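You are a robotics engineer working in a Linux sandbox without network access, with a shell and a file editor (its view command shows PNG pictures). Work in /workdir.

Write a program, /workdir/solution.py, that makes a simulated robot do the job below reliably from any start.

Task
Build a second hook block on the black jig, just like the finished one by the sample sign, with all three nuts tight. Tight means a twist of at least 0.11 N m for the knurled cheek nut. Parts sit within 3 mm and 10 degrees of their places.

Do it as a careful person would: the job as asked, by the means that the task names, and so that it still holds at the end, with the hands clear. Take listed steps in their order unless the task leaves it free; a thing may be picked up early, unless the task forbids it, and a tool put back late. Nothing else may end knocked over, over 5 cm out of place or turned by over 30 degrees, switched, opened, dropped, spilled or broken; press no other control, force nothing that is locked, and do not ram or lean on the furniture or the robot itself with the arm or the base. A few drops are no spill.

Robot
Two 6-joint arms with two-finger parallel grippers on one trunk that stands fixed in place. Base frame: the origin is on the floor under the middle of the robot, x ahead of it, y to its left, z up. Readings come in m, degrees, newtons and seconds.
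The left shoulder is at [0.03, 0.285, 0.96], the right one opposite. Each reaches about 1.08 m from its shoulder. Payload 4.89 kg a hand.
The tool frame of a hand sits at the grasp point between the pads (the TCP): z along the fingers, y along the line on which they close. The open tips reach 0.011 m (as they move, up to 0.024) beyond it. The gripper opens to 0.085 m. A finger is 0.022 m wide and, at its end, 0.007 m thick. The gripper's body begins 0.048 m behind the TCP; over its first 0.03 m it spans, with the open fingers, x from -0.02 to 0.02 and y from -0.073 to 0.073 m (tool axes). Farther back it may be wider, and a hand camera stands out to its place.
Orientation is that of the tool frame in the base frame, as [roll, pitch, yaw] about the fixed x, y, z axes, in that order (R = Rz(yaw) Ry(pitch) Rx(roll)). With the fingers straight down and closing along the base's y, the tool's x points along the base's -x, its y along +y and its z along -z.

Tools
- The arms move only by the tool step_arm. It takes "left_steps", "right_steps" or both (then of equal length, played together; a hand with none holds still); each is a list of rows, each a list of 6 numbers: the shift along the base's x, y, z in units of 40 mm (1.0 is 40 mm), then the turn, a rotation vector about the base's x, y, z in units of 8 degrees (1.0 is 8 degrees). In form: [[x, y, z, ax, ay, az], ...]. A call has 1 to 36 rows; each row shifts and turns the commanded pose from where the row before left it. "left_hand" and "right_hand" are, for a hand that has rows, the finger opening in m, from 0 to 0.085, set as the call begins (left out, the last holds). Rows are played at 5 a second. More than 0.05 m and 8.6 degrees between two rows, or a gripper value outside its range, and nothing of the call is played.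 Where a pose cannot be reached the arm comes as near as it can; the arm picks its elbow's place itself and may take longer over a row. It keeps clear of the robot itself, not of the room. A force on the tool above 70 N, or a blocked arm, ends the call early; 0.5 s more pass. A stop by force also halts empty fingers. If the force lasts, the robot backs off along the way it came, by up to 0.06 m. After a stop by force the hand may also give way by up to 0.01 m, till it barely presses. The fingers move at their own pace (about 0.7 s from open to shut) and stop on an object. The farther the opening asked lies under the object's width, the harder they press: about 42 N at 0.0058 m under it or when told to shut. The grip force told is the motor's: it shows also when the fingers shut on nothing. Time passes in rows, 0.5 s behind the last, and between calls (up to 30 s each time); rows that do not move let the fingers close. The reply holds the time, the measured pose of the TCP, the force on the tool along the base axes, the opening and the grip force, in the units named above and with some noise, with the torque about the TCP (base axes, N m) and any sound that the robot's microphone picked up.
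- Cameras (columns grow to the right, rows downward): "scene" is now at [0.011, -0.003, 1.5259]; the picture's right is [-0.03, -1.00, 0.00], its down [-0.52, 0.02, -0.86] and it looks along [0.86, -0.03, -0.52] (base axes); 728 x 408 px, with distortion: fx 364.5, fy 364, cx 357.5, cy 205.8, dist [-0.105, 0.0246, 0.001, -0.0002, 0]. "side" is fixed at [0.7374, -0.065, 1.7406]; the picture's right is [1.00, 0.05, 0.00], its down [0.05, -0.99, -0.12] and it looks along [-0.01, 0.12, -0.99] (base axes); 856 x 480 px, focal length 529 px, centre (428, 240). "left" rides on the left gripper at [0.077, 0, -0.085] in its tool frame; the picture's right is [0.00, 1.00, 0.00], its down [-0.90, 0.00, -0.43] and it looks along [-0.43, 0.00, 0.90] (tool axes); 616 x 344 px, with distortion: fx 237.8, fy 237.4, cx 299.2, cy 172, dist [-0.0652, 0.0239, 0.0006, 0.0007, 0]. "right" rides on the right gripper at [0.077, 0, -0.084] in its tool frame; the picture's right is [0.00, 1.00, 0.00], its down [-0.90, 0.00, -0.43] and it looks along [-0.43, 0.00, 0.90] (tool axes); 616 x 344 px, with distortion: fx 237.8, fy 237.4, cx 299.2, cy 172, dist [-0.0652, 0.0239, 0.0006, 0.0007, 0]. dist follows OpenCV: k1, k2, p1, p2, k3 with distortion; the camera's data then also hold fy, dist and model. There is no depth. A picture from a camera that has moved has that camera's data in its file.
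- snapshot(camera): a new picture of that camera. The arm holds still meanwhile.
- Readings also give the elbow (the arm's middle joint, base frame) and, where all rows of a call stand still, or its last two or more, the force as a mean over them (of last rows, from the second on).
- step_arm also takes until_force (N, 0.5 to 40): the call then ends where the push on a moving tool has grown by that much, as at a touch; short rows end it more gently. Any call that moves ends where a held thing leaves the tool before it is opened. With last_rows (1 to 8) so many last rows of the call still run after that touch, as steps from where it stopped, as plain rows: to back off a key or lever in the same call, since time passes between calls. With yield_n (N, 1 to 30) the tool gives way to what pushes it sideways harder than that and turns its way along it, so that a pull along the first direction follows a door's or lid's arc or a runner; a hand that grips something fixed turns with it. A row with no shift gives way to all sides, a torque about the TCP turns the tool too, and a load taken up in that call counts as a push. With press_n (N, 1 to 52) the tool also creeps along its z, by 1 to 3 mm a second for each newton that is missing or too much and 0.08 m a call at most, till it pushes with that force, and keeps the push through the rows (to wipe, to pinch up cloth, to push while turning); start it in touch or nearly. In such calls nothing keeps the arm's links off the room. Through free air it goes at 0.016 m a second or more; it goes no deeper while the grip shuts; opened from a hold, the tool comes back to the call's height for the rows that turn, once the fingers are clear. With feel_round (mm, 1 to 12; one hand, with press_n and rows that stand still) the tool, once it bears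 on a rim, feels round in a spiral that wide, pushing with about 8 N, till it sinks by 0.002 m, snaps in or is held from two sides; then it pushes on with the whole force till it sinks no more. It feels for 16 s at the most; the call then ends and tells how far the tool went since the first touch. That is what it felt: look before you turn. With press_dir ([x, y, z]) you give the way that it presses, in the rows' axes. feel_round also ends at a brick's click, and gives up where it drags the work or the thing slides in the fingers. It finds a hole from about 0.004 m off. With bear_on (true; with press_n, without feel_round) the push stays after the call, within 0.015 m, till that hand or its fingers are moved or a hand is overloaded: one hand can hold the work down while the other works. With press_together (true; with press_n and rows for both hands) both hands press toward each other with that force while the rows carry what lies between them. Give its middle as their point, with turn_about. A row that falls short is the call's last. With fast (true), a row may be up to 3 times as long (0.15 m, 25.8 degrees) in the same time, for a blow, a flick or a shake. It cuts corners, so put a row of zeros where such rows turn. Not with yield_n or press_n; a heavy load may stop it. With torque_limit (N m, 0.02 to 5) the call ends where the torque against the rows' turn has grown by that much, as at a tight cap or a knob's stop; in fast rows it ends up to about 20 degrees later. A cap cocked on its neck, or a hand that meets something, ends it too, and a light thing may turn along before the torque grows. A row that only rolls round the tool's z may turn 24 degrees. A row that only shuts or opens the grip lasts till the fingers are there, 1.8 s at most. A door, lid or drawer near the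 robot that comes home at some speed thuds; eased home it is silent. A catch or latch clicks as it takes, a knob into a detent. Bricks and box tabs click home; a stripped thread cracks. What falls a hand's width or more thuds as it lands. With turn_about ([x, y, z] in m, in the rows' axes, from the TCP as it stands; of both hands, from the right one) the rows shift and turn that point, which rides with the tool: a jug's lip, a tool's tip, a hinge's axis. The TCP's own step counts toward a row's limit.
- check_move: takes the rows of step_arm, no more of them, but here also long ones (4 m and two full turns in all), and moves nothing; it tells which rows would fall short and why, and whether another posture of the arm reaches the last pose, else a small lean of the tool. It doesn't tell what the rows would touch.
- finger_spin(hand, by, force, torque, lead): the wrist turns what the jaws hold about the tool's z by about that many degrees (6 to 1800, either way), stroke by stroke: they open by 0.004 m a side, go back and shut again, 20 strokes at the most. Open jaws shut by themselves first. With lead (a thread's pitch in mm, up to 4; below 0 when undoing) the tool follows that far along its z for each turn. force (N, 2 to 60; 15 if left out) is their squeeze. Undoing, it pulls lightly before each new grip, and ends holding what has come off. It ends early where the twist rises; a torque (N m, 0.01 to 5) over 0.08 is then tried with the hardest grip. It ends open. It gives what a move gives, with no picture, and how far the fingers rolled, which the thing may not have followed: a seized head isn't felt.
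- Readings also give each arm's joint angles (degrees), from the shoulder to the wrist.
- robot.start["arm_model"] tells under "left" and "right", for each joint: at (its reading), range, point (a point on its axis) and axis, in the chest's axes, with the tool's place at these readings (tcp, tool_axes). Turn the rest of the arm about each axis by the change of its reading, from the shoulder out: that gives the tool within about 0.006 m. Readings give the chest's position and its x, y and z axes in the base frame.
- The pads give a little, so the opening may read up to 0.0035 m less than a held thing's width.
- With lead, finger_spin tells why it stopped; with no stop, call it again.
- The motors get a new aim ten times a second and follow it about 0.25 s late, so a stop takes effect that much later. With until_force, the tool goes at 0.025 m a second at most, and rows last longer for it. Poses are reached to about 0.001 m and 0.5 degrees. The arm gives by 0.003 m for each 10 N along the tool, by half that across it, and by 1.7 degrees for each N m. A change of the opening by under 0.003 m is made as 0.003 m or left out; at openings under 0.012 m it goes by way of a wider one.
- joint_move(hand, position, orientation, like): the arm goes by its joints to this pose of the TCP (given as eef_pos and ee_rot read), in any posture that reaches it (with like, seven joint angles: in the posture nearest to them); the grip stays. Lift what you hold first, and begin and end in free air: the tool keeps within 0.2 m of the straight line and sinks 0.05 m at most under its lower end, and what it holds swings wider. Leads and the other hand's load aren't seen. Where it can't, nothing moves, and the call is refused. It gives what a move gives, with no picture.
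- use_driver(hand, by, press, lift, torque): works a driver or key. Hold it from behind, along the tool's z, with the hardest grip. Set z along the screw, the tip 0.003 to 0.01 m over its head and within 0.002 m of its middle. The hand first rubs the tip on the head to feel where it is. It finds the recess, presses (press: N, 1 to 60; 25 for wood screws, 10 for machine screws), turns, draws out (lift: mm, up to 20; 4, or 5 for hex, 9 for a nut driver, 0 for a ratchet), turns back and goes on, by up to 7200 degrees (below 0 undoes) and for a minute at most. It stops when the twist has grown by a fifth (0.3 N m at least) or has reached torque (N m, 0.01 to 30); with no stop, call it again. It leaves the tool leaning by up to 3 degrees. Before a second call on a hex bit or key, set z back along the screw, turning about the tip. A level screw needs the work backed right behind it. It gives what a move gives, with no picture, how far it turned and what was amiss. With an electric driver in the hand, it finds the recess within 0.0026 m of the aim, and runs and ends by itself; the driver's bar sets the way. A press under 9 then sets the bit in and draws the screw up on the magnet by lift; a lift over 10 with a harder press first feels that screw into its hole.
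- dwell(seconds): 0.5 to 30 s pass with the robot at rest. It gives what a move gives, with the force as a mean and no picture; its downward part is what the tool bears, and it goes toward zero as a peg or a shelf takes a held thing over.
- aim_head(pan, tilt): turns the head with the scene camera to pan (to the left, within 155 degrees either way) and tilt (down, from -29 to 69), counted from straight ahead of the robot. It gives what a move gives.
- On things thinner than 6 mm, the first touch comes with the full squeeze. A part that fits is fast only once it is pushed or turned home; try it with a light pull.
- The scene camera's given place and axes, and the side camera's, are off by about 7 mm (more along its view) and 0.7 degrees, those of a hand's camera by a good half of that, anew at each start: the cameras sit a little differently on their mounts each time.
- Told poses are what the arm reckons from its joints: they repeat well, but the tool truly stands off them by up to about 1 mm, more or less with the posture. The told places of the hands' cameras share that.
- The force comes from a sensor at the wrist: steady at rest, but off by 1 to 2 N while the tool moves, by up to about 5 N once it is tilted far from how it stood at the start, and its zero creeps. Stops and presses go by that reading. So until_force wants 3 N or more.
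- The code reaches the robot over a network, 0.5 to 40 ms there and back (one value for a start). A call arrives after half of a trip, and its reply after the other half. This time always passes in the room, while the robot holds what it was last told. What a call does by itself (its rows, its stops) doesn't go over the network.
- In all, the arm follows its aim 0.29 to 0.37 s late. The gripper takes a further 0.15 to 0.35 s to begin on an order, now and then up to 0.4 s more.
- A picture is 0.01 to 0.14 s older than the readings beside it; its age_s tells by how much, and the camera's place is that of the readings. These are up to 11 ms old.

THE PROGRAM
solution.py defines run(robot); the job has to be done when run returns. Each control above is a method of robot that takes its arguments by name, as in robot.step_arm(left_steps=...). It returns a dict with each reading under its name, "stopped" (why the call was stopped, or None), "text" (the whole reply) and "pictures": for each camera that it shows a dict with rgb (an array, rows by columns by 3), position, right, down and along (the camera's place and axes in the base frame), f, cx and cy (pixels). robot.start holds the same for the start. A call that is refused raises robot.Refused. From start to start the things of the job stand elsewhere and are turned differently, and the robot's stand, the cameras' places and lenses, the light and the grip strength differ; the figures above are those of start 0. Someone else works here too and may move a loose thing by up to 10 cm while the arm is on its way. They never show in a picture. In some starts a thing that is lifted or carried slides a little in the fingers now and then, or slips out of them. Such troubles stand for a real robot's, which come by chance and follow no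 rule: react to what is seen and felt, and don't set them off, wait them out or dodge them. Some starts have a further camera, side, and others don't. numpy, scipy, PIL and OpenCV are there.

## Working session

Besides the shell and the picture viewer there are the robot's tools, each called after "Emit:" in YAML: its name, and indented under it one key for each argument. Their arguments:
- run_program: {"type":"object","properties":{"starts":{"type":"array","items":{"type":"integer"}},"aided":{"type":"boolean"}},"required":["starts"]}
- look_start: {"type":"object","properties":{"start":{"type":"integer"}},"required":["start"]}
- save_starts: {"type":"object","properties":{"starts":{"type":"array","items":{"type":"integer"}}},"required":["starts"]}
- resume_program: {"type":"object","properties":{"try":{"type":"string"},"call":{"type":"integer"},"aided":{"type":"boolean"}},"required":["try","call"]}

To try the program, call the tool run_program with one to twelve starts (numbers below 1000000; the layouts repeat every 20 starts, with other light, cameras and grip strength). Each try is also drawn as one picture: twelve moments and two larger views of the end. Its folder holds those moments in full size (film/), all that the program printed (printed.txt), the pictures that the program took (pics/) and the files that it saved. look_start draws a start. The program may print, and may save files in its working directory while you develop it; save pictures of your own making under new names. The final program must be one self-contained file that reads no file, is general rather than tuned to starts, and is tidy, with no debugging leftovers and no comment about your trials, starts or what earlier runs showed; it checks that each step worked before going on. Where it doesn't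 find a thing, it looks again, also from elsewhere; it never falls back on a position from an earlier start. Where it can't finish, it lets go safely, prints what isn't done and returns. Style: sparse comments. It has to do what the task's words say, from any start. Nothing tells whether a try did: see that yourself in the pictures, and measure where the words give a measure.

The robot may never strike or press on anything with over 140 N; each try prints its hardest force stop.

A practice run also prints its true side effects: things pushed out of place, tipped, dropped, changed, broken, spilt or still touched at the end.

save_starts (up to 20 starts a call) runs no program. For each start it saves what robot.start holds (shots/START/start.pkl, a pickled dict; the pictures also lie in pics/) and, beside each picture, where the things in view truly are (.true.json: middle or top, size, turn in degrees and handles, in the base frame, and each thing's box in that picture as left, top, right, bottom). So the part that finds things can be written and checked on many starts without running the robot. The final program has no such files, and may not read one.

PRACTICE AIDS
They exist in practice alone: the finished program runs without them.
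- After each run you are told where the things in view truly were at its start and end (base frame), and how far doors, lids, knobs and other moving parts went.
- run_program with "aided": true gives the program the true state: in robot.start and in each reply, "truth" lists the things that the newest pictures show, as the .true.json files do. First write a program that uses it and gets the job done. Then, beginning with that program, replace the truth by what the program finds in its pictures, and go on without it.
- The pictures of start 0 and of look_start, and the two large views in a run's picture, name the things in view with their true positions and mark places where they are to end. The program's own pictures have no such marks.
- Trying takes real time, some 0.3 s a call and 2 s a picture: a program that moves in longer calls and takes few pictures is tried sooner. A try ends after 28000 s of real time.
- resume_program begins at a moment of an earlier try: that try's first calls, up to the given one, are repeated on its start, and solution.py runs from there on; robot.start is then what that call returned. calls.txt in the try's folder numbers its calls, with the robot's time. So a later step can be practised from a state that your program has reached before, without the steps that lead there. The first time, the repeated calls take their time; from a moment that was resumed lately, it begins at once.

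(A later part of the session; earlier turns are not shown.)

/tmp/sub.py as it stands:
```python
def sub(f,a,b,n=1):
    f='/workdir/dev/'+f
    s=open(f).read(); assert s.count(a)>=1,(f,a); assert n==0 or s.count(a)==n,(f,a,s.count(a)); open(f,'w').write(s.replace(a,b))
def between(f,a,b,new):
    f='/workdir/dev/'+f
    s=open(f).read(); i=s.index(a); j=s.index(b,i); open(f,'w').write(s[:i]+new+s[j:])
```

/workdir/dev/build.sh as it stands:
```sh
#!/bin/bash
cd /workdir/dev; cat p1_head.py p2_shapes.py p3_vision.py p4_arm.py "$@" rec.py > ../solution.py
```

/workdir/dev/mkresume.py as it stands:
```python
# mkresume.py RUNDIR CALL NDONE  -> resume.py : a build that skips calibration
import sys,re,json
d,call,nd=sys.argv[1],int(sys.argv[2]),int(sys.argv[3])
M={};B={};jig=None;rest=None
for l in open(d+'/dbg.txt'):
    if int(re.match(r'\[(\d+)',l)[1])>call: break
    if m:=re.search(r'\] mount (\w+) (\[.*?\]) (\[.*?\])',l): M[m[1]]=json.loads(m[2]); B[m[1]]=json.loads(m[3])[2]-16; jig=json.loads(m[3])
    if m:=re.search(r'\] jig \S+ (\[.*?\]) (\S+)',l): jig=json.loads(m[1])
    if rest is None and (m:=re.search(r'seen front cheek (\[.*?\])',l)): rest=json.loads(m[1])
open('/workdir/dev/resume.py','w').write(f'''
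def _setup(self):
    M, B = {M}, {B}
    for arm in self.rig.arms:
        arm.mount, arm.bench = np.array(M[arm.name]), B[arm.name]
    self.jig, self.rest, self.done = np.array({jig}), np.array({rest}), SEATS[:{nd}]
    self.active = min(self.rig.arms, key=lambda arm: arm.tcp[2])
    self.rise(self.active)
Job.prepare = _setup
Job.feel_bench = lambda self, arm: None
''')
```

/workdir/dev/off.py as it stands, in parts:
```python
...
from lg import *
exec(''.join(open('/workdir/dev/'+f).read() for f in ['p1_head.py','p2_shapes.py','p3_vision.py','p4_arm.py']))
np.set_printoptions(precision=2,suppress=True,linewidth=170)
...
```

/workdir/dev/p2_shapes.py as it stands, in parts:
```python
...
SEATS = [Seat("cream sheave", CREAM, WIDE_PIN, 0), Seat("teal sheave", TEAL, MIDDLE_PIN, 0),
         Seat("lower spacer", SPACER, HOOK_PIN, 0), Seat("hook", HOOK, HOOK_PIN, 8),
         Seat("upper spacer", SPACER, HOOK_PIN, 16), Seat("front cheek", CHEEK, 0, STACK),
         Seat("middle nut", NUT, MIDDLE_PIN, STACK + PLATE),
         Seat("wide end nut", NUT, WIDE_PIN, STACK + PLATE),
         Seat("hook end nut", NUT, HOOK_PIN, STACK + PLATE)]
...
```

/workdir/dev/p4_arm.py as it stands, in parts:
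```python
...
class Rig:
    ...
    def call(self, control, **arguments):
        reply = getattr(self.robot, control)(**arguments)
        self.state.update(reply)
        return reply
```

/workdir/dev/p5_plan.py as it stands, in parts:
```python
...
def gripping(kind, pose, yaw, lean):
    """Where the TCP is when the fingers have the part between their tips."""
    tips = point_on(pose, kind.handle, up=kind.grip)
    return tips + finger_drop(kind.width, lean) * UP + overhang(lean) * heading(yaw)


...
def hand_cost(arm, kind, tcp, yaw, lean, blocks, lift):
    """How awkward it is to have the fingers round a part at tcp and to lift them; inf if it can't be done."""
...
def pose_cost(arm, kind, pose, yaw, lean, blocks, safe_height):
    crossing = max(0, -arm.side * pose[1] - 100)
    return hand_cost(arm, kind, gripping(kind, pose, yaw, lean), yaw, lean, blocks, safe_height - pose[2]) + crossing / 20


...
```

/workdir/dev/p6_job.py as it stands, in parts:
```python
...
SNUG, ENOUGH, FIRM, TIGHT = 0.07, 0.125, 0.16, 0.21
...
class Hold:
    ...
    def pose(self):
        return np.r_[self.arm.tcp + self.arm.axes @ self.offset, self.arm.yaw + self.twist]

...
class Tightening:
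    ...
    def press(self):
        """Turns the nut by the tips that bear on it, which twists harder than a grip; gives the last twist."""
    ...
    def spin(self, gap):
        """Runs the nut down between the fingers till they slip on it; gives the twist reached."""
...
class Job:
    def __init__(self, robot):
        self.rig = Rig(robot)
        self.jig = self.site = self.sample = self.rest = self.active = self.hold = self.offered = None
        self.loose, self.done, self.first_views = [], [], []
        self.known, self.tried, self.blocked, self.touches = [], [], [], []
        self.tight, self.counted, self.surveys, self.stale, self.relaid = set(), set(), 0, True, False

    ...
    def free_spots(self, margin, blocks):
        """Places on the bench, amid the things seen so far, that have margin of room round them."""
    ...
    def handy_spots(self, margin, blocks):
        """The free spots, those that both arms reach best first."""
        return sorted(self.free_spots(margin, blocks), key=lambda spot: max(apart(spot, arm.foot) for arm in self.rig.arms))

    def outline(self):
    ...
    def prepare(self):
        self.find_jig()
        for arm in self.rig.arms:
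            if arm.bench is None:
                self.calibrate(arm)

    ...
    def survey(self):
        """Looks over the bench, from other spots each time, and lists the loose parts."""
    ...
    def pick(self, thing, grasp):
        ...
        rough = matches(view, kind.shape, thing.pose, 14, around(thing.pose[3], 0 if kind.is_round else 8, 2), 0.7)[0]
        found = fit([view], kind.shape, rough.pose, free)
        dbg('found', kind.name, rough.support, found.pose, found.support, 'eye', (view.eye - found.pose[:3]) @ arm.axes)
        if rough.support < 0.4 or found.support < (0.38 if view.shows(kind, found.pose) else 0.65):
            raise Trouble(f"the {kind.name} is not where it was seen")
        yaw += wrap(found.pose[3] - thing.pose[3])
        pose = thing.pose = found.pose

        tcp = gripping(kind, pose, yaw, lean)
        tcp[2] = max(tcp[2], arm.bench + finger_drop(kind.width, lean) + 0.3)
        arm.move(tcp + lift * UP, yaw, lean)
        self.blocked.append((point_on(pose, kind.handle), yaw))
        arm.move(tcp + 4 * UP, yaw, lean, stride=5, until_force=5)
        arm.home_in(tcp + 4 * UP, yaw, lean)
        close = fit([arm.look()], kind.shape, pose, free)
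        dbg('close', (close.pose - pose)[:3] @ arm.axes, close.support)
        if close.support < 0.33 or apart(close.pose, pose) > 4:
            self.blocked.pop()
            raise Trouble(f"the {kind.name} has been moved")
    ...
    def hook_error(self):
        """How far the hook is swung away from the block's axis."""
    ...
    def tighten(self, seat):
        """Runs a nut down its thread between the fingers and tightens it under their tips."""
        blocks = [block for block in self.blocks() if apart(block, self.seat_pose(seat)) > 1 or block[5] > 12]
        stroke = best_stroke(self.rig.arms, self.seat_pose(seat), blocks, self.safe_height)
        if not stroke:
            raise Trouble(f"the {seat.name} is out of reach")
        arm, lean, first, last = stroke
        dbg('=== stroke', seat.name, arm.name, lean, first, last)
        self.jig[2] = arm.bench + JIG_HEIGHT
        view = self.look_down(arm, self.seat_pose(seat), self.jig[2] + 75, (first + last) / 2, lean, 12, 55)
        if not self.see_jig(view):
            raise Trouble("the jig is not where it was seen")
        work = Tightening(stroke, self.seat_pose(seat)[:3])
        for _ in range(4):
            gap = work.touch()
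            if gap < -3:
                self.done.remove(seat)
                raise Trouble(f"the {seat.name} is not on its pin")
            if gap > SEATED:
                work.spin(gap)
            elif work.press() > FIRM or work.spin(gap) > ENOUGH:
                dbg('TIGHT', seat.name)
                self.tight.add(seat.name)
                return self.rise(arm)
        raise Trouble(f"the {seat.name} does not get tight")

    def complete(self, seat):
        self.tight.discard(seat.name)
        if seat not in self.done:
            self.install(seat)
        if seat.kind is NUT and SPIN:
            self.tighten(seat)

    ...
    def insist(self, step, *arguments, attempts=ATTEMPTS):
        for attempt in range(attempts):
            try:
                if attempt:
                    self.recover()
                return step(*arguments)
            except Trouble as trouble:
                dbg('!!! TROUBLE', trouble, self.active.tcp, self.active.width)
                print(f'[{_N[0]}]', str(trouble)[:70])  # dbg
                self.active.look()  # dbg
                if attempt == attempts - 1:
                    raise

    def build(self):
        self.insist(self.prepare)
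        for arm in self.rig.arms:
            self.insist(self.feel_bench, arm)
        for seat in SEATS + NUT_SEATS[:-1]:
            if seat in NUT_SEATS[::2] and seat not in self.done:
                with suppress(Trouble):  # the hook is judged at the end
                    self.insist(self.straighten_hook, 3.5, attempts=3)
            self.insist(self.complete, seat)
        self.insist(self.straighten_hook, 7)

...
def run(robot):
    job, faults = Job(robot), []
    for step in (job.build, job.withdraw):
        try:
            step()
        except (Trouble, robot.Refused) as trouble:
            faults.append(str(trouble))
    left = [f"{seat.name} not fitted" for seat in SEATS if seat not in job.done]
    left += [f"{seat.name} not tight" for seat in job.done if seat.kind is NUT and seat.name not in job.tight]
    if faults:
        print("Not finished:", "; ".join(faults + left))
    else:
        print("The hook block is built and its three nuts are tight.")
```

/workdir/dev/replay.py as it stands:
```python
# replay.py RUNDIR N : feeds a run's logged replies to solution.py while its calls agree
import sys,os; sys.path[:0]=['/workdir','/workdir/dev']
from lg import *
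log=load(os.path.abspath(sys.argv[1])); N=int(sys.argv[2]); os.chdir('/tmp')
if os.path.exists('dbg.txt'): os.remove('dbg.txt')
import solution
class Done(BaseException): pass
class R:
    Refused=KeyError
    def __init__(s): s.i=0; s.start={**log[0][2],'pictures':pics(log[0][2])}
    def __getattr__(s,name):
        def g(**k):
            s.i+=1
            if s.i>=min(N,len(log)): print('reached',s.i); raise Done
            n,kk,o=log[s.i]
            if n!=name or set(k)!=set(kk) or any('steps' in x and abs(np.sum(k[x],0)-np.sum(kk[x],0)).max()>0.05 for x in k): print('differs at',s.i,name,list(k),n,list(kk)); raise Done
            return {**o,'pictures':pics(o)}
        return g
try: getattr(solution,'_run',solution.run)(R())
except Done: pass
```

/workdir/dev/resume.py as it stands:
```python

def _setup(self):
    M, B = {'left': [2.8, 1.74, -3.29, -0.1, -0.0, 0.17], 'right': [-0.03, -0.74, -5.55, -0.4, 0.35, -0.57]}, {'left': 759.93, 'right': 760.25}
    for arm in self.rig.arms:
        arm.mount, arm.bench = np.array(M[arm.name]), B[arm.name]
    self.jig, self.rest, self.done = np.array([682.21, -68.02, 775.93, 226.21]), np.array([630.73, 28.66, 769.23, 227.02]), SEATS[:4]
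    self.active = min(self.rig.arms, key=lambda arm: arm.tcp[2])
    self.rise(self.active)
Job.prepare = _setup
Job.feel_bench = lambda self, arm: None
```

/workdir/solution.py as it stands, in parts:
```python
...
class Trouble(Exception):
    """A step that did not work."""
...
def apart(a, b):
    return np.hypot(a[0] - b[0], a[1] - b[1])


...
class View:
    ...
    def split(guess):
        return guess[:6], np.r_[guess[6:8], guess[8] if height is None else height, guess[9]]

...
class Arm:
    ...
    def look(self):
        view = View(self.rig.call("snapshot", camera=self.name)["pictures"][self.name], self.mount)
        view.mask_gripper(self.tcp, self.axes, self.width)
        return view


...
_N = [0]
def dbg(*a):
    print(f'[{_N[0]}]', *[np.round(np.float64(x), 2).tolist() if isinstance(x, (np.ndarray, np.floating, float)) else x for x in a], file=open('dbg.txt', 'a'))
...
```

```bash
cd /workdir/dev; python3 mkresume.py ../runs/025_start121 621 8; cat > /tmp/h.py <<'E'
SPIN=True
def _build(self):
    self.prepare(); self.survey()
    self.insist(self.straighten_hook, 3.5, attempts=3); print(self.hook_error())
    self.insist(self.complete, SEATS[8], attempts=3)
    print(self.hook_error())
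Job.build=_build
E
./build.sh p5_plan.py p6_job.py resume.py /tmp/h.py; awk -F'[][]' '$2>=612 && $2<630' ../runs/025_start121/dbg.txt | cut -c1-120 | head
```

```text
[619] spin 12 2.51 20.1 36.0 [2.6, 0.0, 2.1] [1.1, 0.27, 0.81]
[621] TIGHT wide end nut
[621] === plan hook end nut 24.28 right (np.float64(180.0), 8) 15.0
[624] found nut 0.67 [815.51, -308.84, 760.12, 0.0] 0.61 eye [10.34, 1.0, -172.29]
[628] close [-0.49, 0.19, 0.07] 0.84
[629] touch 759.94 760.12
```

Emit:
resume_program:
  try: "025_start121"
  call: 621
  aided: true

```text
start 121: the program ran to its end; ended at 1794 s after 355 calls; force stops 0; side effects: none; picture: runs/031_start121/film.png
truly, at the start (base frame, m): small cream sheave middle [0.802, 0.266, 0.772], turned 156.0 degrees; large teal sheave middle [0.942, 0.249, 0.772], turned -145.0 degrees; hook spacer middle [0.764, 0.067, 0.764], turned 101.0 degrees; red hook middle [0.768, 0.201, 0.764], turned 91.0 degrees; hook spacer middle [0.882, 0.147, 0.764], turned -32.0 degrees; front cheek middle [0.848, 0.024, 0.77], turned -82.0 degrees; knurled cheek nut middle [0.778, -0.071, 0.765], turned -93.0 degrees; knurled cheek nut middle [0.864, -0.112, 0.765], turned 128.0 degrees; knurled cheek nut middle [0.816, -0.309, 0.765], turned -43.0 degrees; finished hook block middle [0.905, -0.259, 0.779], turned -90.0 degrees
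truly, at the end (base frame, m): small cream sheave middle [0.931, 0.033, 0.788], turned 140.0 degrees; large teal sheave middle [0.93, -0.013, 0.788], turned -176.0 degrees; hook spacer middle [0.929, -0.067, 0.78], turned 87.0 degrees; red hook middle [0.927, -0.088, 0.788], turned -97.0 degrees; hook spacer middle [0.929, -0.067, 0.796], turned -68.0 degrees; front cheek middle [0.93, -0.015, 0.801], turned -91.0 degrees; knurled cheek nut middle [0.93, -0.013, 0.808], turned -94.0 degrees; knurled cheek nut middle [0.931, 0.033, 0.808], turned 128.0 degrees; knurled cheek nut middle [0.929, -0.067, 0.807], turned -81.0 degrees
truly, parts that move: tachometer spindle turns from 0 (shut) to 360 (open) degrees: -0 at the start, -0 to -0 on the way, -0 at the end; kitchen scale tare button slides from 0 (shut) to 2 (open) mm: -0 at the start, -0 to -0 on the way, -0 at the end; zero button slides from 0 (shut) to 3 (open) mm: -0 at the start, -0 to -0 on the way, -0 at the end; tachometer pointer turns from 0 (shut) to 270 (open) degrees: 0 at the start, 0 to 0 on the way, 0 at the end
-1.9059107366528565
-4.5809142410947175
The hook block is built and its three nuts are tight.
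cpu 9.6
```

```bash
cd /workdir; cat /tmp/hookang.py | head -40; grep -v "spin\|over" runs/031_start121/dbg.txt | cut -c1-140 | tail -40
```

```text
import sys; sys.path.insert(0,'/workdir/dev')
from off import *
for d in sys.argv[1:]:
    log=load(d); L,M=runinfo(d); out=[]
    seen=False
    for l in L:
        if '=== plan front' in l: seen=True
        m=re.match(r'\[(\d+)\] === (\w+) (\w+)',l)
        if m and seen: out.append('|'+m[2][0]+m[3][0])
        m=re.match(r'\[(\d+)\] jig \S+ (\[.*\]) (\S+)',l)
        if m and seen:
            i=int(m[1]); jig=np.array(json.loads(m[2])); v=mview(log,i,M)
            pose=np.r_[point_on(jig,HOOK_PIN,up=8),jig[3]]
            if v.sees(placed(BOWL_SHAPE.lines,pose)).mean()<0.5: continue
            r=matches(v,BOWL_SHAPE,pose,1,around(pose[3],30,2))[0]
            f=fit([v],BOWL_SHAPE,np.r_[pose[:3],r.pose[3]],(3,))
            if f.support>0.4: out.append(f'{f.pose[3]-pose[3]:.1f}({jig[3]-270:.1f})')
    print(d[-8:],' '.join(out[:40]))
[17] seen nut [815.26, -308.94, 760.87, 0.0] 0.92
[19] jig 0.31 [929.28, -15.48, 776.12, 270.14] 0.86
[19] hook 0.86 -8.58 0.57
[27] jig 0.36 [929.2, -15.28, 776.12, 270.19] 0.85
[27] hook 0.85 -1.87 0.61
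[29] jig 0.35 [929.58, -15.32, 776.12, 270.16] 0.84
[29] hook 0.84 -1.91 0.57
[29] === plan hook end nut 24.29 right (np.float64(180.0), 8) 15.0
[31] found nut 0.69 [815.36, -308.52, 760.12, 0.0] 0.63 eye [9.63, 0.0, -171.33]
[35] close [-0.85, -0.17, 0.12] 0.85
[36] touch 759.73 760.12
[39] gripped 20.1 35.9 top [3.95, 0.43, 26.49] held [2.98, 0.27, 26.63] 0.0 0.86
[42] held 20.1 [-0.69, 0.1, 0.08] 0.0 0.79
[42] jig 0.44 [929.23, -15.38, 776.12, 270.2] 0.83
[45] sunk 9.2 [-1.28, -0.02, -9.11] [-0.6, -0.1, 0.2]
[48] sunk 4.6 [-0.1, 0.17, -4.63] [-0.6, -0.8, 0.8]
[51] seated? hook end nut 0 [0.23, 0.48, 5.0, 0.0] 0.84 True
[51] === stroke hook end nut right 15 261.87 141.87
[53] jig 0.54 [929.6, -14.4, 776.12, 270.34] 0.78
[68] idle [0.09, 0.17, -0.28]
[71] nut top 4.48 [-0.32, 0.11, -4.5] [-0.2, -0.1, 0.5]
[276] nut top -0.29 [0.08, 0.31, -9.3] [-0.5, -0.8, 1.2]
[279] press 1.23 [-2.4, -5.4, 20.5] [0.53, -0.48, -0.5]
[282] press 1.9 [-4.8, -8.0, 25.0] [0.69, -1.29, -0.9]
[285] press 1.76 [-6.8, -10.1, 26.8] [0.29, -1.34, -1.1]
[288] press 1.88 [-8.5, -10.6, 29.1] [0.33, -1.23, -0.7]
[291] press 1.56 [-8.8, -8.7, 30.0] [0.5, -0.74, -0.8]
[292] press 0.88 [-7.5, -7.6, 32.1] [0.71, 0.81, -0.7]
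[295] press 1.77 [-5.5, -5.9, 33.5] [1.12, 1.45, -0.8]
[298] press 1.79 [-5.0, -3.1, 35.5] [1.97, 1.98, -1.0]
[299] press 0.35 [-3.3, -2.9, 37.6] [2.99, 2.33, -0.8]
[352] TIGHT hook end nut
[354] jig 0.32 [929.24, -14.45, 776.12, 269.11] 0.84
[354] hook 0.84 -4.58 0.69
```

```bash
cd /workdir; for d in runs/025_start1* runs/019_start*; do echo -n "${d:5} "; grep -h "\] hook " $d/dbg.txt | awk '{printf "%s ", $4}'; echo; done; python3 /tmp/hookang.py runs/025_start100 runs/025_start102 runs/025_start103 runs/025_start105 runs/025_start109 runs/025_start110 runs/025_start111 runs/025_start112 runs/025_start113 2>&1 | sed 's/([^)]*)//g' | cut -c1-220
```

```text
025_start100 -3.1 -1.81 
025_start101 -3.08 
025_start102 -0.14 -0.66 
025_start103 1.21 0.72 
025_start105 0.59 -0.46 
025_start107 
025_start109 -3.16 -1.15 
025_start110 0.27 0.89 
025_start111 1.49 1.02 
025_start112 -1.38 -0.49 
025_start113 -0.92 -0.64 
025_start121 -2.3 -6.45 -6.52 -6.19 -6.49 -5.84 -6.12 -6.23 -6.23 -5.84 -6.38 -5.92 -5.88 
019_start60 -0.87 
019_start61 -3.74 
019_start64 -0.27 5.22 2.76 
019_start66 -0.08 2.1 
019_start68 -0.4 
019_start74 -0.72 
019_start75 0.64 1.52 
019_start76 
019_start77 0.05 6.23 1.53 
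019_start79 0.75 4.61 -0.55 
019_start80 -1.2 2.89 
019_start81 4.6 1.28 
start100 |pf -3.0 |pm -3.0 |sm -2.5 |pw -1.2 |pw -0.4 |sw |ph -2.2 |sh -2.8 |sm -2.0 |sw -2.9 -1.8
start102 |pf -0.2 |pm -0.9 |sm -0.5 |pw |sw |ph |sh -0.8 |sm -1.5 |sw -0.7
start103 |pf 1.2 |pm |sm |pw |sw |ph |sh 1.0 |sm |sw 0.7
start105 |pf 0.6 |pm -0.1 |sm -0.5 |pw |sw |ph |sh -0.2 |sm -0.8 |sw -0.4
start109 |pf -3.2 |pm |sm -2.7 |pw |sw |ph -0.5 |sh -0.7 |sm -0.7 |sw -1.1
start110 |pf 0.3 |pm 0.0 |sm 0.6 |pw |pw |sw |ph 0.6 |sh 2.0 |sm 0.8 |sw 0.9
start111 |pf 1.5 |pm |sm 1.4 |pw |sw |ph -0.4 |sh -0.6 |sm 0.4 |sw 1.1
start112 |pf -1.3 |pm |sm 1.9 |pw |sw |ph -0.3 |sh -0.7 |sm 0.9 |sw -0.5
start113 |pf -0.9 |pm 0.3 |sm 0.1 |pw -0.9 |sw -0.1 |ph -2.3 |sh -1.5 |sm -0.2 |sw -0.7
```

```bash
cd /workdir/dev; mkdir -p old/v31; cp p?_*.py old/v31/; cat > /tmp/e.py <<'E'
exec(open('/tmp/sub.py').read())
sub('p6_job.py','self.insist(self.straighten_hook, 7)','self.insist(self.straighten_hook, 7, attempts=2)')
sub('p4_arm.py','''        reply = getattr(self.robot, control)(**arguments)
''','''        try:
            reply = getattr(self.robot, control)(**arguments)
        except self.robot.Refused as refusal:
            raise Trouble(str(refusal)) from refusal
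''')
sub('p6_job.py','''        except (Trouble, robot.Refused) as trouble:
            faults.append(str(trouble))''','''        except Exception as fault:
            faults.append(str(fault))
            dbg(_tb.format_exc())''')
E
python3 /tmp/e.py; cat > final.py <<'E'
import re,ast
s=''.join(open(f'/workdir/dev/{p}.py').read() for p in ('p1_head','p2_shapes','p3_vision','p4_arm','p5_plan','p6_job'))
s='\n'.join(l for l in s.split('\n') if 'dbg(' not in l and not l.endswith('# dbg')).replace(' and SPIN','')
s=s.replace('except Trouble as trouble:','except Trouble:')
s=re.sub(r'\n{4,}','\n\n\n',s).rstrip()+'\n'
open('/workdir/solution.py','w').write(s)
t=ast.parse(s)
for i,l in enumerate(s.split('\n'),1):
    if len(l)>120: print('long',i,len(l),l.strip()[:60])
words=re.findall(r'[A-Za-z_]\w*',s)
from collections import Counter
c=Counter(words)
for n in ast.walk(t):
    if isinstance(n,(ast.FunctionDef,ast.ClassDef)) and c[n.name]<2 and n.name not in('run',): print('unused',n.name)
    if isinstance(n,ast.FunctionDef):
        st={x.id for x in ast.walk(n) if isinstance(x,ast.Name) and isinstance(x.ctx,ast.Store)}|{a.arg for a in n.args.args}
        ld={x.id for x in ast.walk(n) if isinstance(x,ast.Name) and isinstance(x.ctx,ast.Load)}
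        if st-ld-{'_','self'}: print('unused in',n.name,st-ld-{'_','self'})
for n in t.body:
    if isinstance(n,ast.Assign):
        for x in ast.walk(n):
            if isinstance(x,ast.Name) and isinstance(x.ctx,ast.Store) and c[x.id]<2: print('unused',x.id)
attrs=Counter(x.attr for x in ast.walk(t) if isinstance(x,ast.Attribute) and isinstance(x.ctx,ast.Load))
for x in ast.walk(t):
    if isinstance(x,ast.Attribute) and isinstance(x.ctx,ast.Store) and not attrs[x.attr]: print('unused attr',x.attr)
print(len(s.split('\n')),'lines')
E
python3 final.py; grep -n "dbg\|SPIN\|truth\|_N\b" ../solution.py
```

```text
long 757 122 return hand_cost(arm, kind, gripping(kind, pose, yaw, lean),
long 995 124 return sorted(self.free_spots(margin, blocks), key=lambda sp
unused in match_scores {'score'}
1588 lines
```

```bash
cd /workdir/dev; cat > /tmp/e.py <<'E'
exec(open('/tmp/sub.py').read())
sub('p5_plan.py','''    return hand_cost(arm, kind, gripping(kind, pose, yaw, lean), yaw, lean, blocks, safe_height - pose[2]) + crossing / 20
''','''    tcp = gripping(kind, pose, yaw, lean)
    return hand_cost(arm, kind, tcp, yaw, lean, blocks, safe_height - pose[2]) + crossing / 20
''')
sub('p6_job.py','''        return sorted(self.free_spots(margin, blocks), key=lambda spot: max(apart(spot, arm.foot) for arm in self.rig.arms))
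''','''        spots = self.free_spots(margin, blocks)
        return sorted(spots, key=lambda spot: max(apart(spot, arm.foot) for arm in self.rig.arms))
''')
E
python3 /tmp/e.py; python3 final.py; python3 replay.py ../runs/025_start103 300; tail -62 ../solution.py; grep -n "#" ../solution.py | grep -v "# ----" | cut -c1-130
```

```text
unused in match_scores {'score'}
1590 lines
reached 300
            self.install(seat)
        if seat.kind is NUT:
            self.tighten(seat)

    def recover(self):
        """Frees the hand, putting back what it holds, and looks at the jig anew."""
        self.stale = True
        if self.hold and self.hold.arm.holds(self.hold.kind):
            self.set_down(self.hold.origin)
        self.hold = None
        if self.active:
            if self.active.reading("grip_force") > 5:
                self.active.jaws(self.active.width + 9)
            self.rise(self.active)
        if all(arm.bench for arm in self.rig.arms):
            self.check_jig()

    def insist(self, step, *arguments, attempts=ATTEMPTS):
        for attempt in range(attempts):
            try:
                if attempt:
                    self.recover()
                return step(*arguments)
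            except Trouble:
                if attempt == attempts - 1:
                    raise

    def build(self):
        self.insist(self.prepare)
        for arm in self.rig.arms:
            self.insist(self.feel_bench, arm)
        for seat in SEATS + NUT_SEATS[:-1]:
            if seat in NUT_SEATS[::2] and seat not in self.done:
                with suppress(Trouble):  # the hook is judged at the end
                    self.insist(self.straighten_hook, 3.5, attempts=3)
            self.insist(self.complete, seat)
        self.insist(self.straighten_hook, 7, attempts=2)

    def withdraw(self):
        try:
            if self.hold and self.hold.arm.holds(self.hold.kind):
                self.set_down(self.hold.origin)
        finally:
            if self.active:
                if self.active.reading("grip_force") > 5:
                    self.active.jaws(self.active.width + 9)
                self.park(self.active)


def run(robot):
    job, faults = Job(robot), []
    for step in (job.build, job.withdraw):
        try:
            step()
        except Exception as fault:
            faults.append(str(fault))
    left = [f"{seat.name} not fitted" for seat in SEATS if seat not in job.done]
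    left += [f"{seat.name} not tight" for seat in job.done if seat.kind is NUT and seat.name not in job.tight]
    if faults:
        print("Not finished:", "; ".join(faults + left))
    else:
        print("The hook block is built and its three nuts are tight.")
60:# A row of lines is an edge point, its direction (the solid lies to its left) and the depth
61:# of the wall under it. A row of drums is an upright cylinder: x, y, radius, foot, top.
66:JIG_HEIGHT = 16.0  # from the bench to the back cheek's face, where the jig's pose is taken
68:BOWL = 36.0  # from the hook's eye to the middle of its bowl
137:# width: where the fingers take it. grip: the finger tips' height over its underside.
138:# blocks: the room it takes (middle along its axis, half length, half width, radius added, height).
139:# face: points of its own colour. tint: bounds on log(red / green) and log(blue / green) there.
140:# handle: the grip's place along its axis.
160:# How a round part may lie after a fall: its shape about its middle, its axis' tilt, its middle's height.
169:# The build: what goes where along the jig, and at which height over the back cheek.
538:        self.bench = None  # the bench's height as this arm sees or feels it
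539:        self.sightings = None  # views of the bare jig, and its pose in each
702:FINGER_PLAY = 7.0  # a side, while the fingers go down round a part
832:CARRYING = 18.0  # a row's length with a part in the fingers
833:SEATED = 1.5  # a nut no higher than this over its seat may already bear on the cheek
834:# A nut's twist in N m: it bears on the cheek; the least accepted; aimed at in a grip; aimed at under a press.
1273:        # A sheave's rim or a raised part can be taken with a finger standing on something flat.
1286:        # The jaws centre the part across them; along them the view from above is the better one.
1312:        # The rest may have been shifted, so it gets only every other turn.
1413:        # A nut stops on the thread's start; a part well down its pin slides the rest by itself.
1450:        # A part that has fallen onto something goes first, as it may be in the way.
1561:                with suppress(Trouble):  # the hook is judged at the end
```

```bash
cd /workdir/dev; cat > /tmp/e.py <<'E'
exec(open('/tmp/sub.py').read())
sub('p6_job.py','''self.tight, self.counted, self.surveys, self.stale, self.relaid = set(), set(), 0, True, False''','''self.twists, self.counted, self.surveys, self.stale, self.relaid = {}, set(), 0, True, False''')
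sub('p6_job.py','''            elif work.press() > FIRM or work.spin(gap) > ENOUGH:
                dbg('TIGHT', seat.name)
                self.tight.add(seat.name)
''','''            elif (twist := work.press()) > FIRM or (twist := work.spin(gap)) > ENOUGH:
                dbg('TIGHT', seat.name)
                self.twists[seat.name] = twist
''')
sub('p6_job.py','self.tight.discard(seat.name)','self.twists.pop(seat.name, None)')
sub('p6_job.py','seat.name not in job.tight]','seat.name not in job.twists]')
sub('p6_job.py','''        print("The hook block is built and its three nuts are tight.")''','''        print("The hook block is built:", ", ".join(f"{nut} at {twist:.2f} N m" for nut, twist in job.twists.items()))''')
sub('p6_job.py','''                print(f'[{_N[0]}]', str(trouble)[:70])  # dbg
                self.active.look()  # dbg
                if attempt == attempts - 1:
                    raise
''','''                self.active.look()  # dbg
                if attempt == attempts - 1:
                    raise
                print("Trying again:", trouble)
''')
s=open('final.py').read().replace("s=s.replace('except Trouble as trouble:','except Trouble:')\n",""); open('final.py','w').write(s)
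E
python3 /tmp/e.py; python3 final.py; python3 replay.py ../runs/025_start103 450; grep -n "\.tight\b" ../solution.py; cp ../solution.py old/final_a.py
```

```text
unused in match_scores {'score'}
1591 lines
reached 450
```

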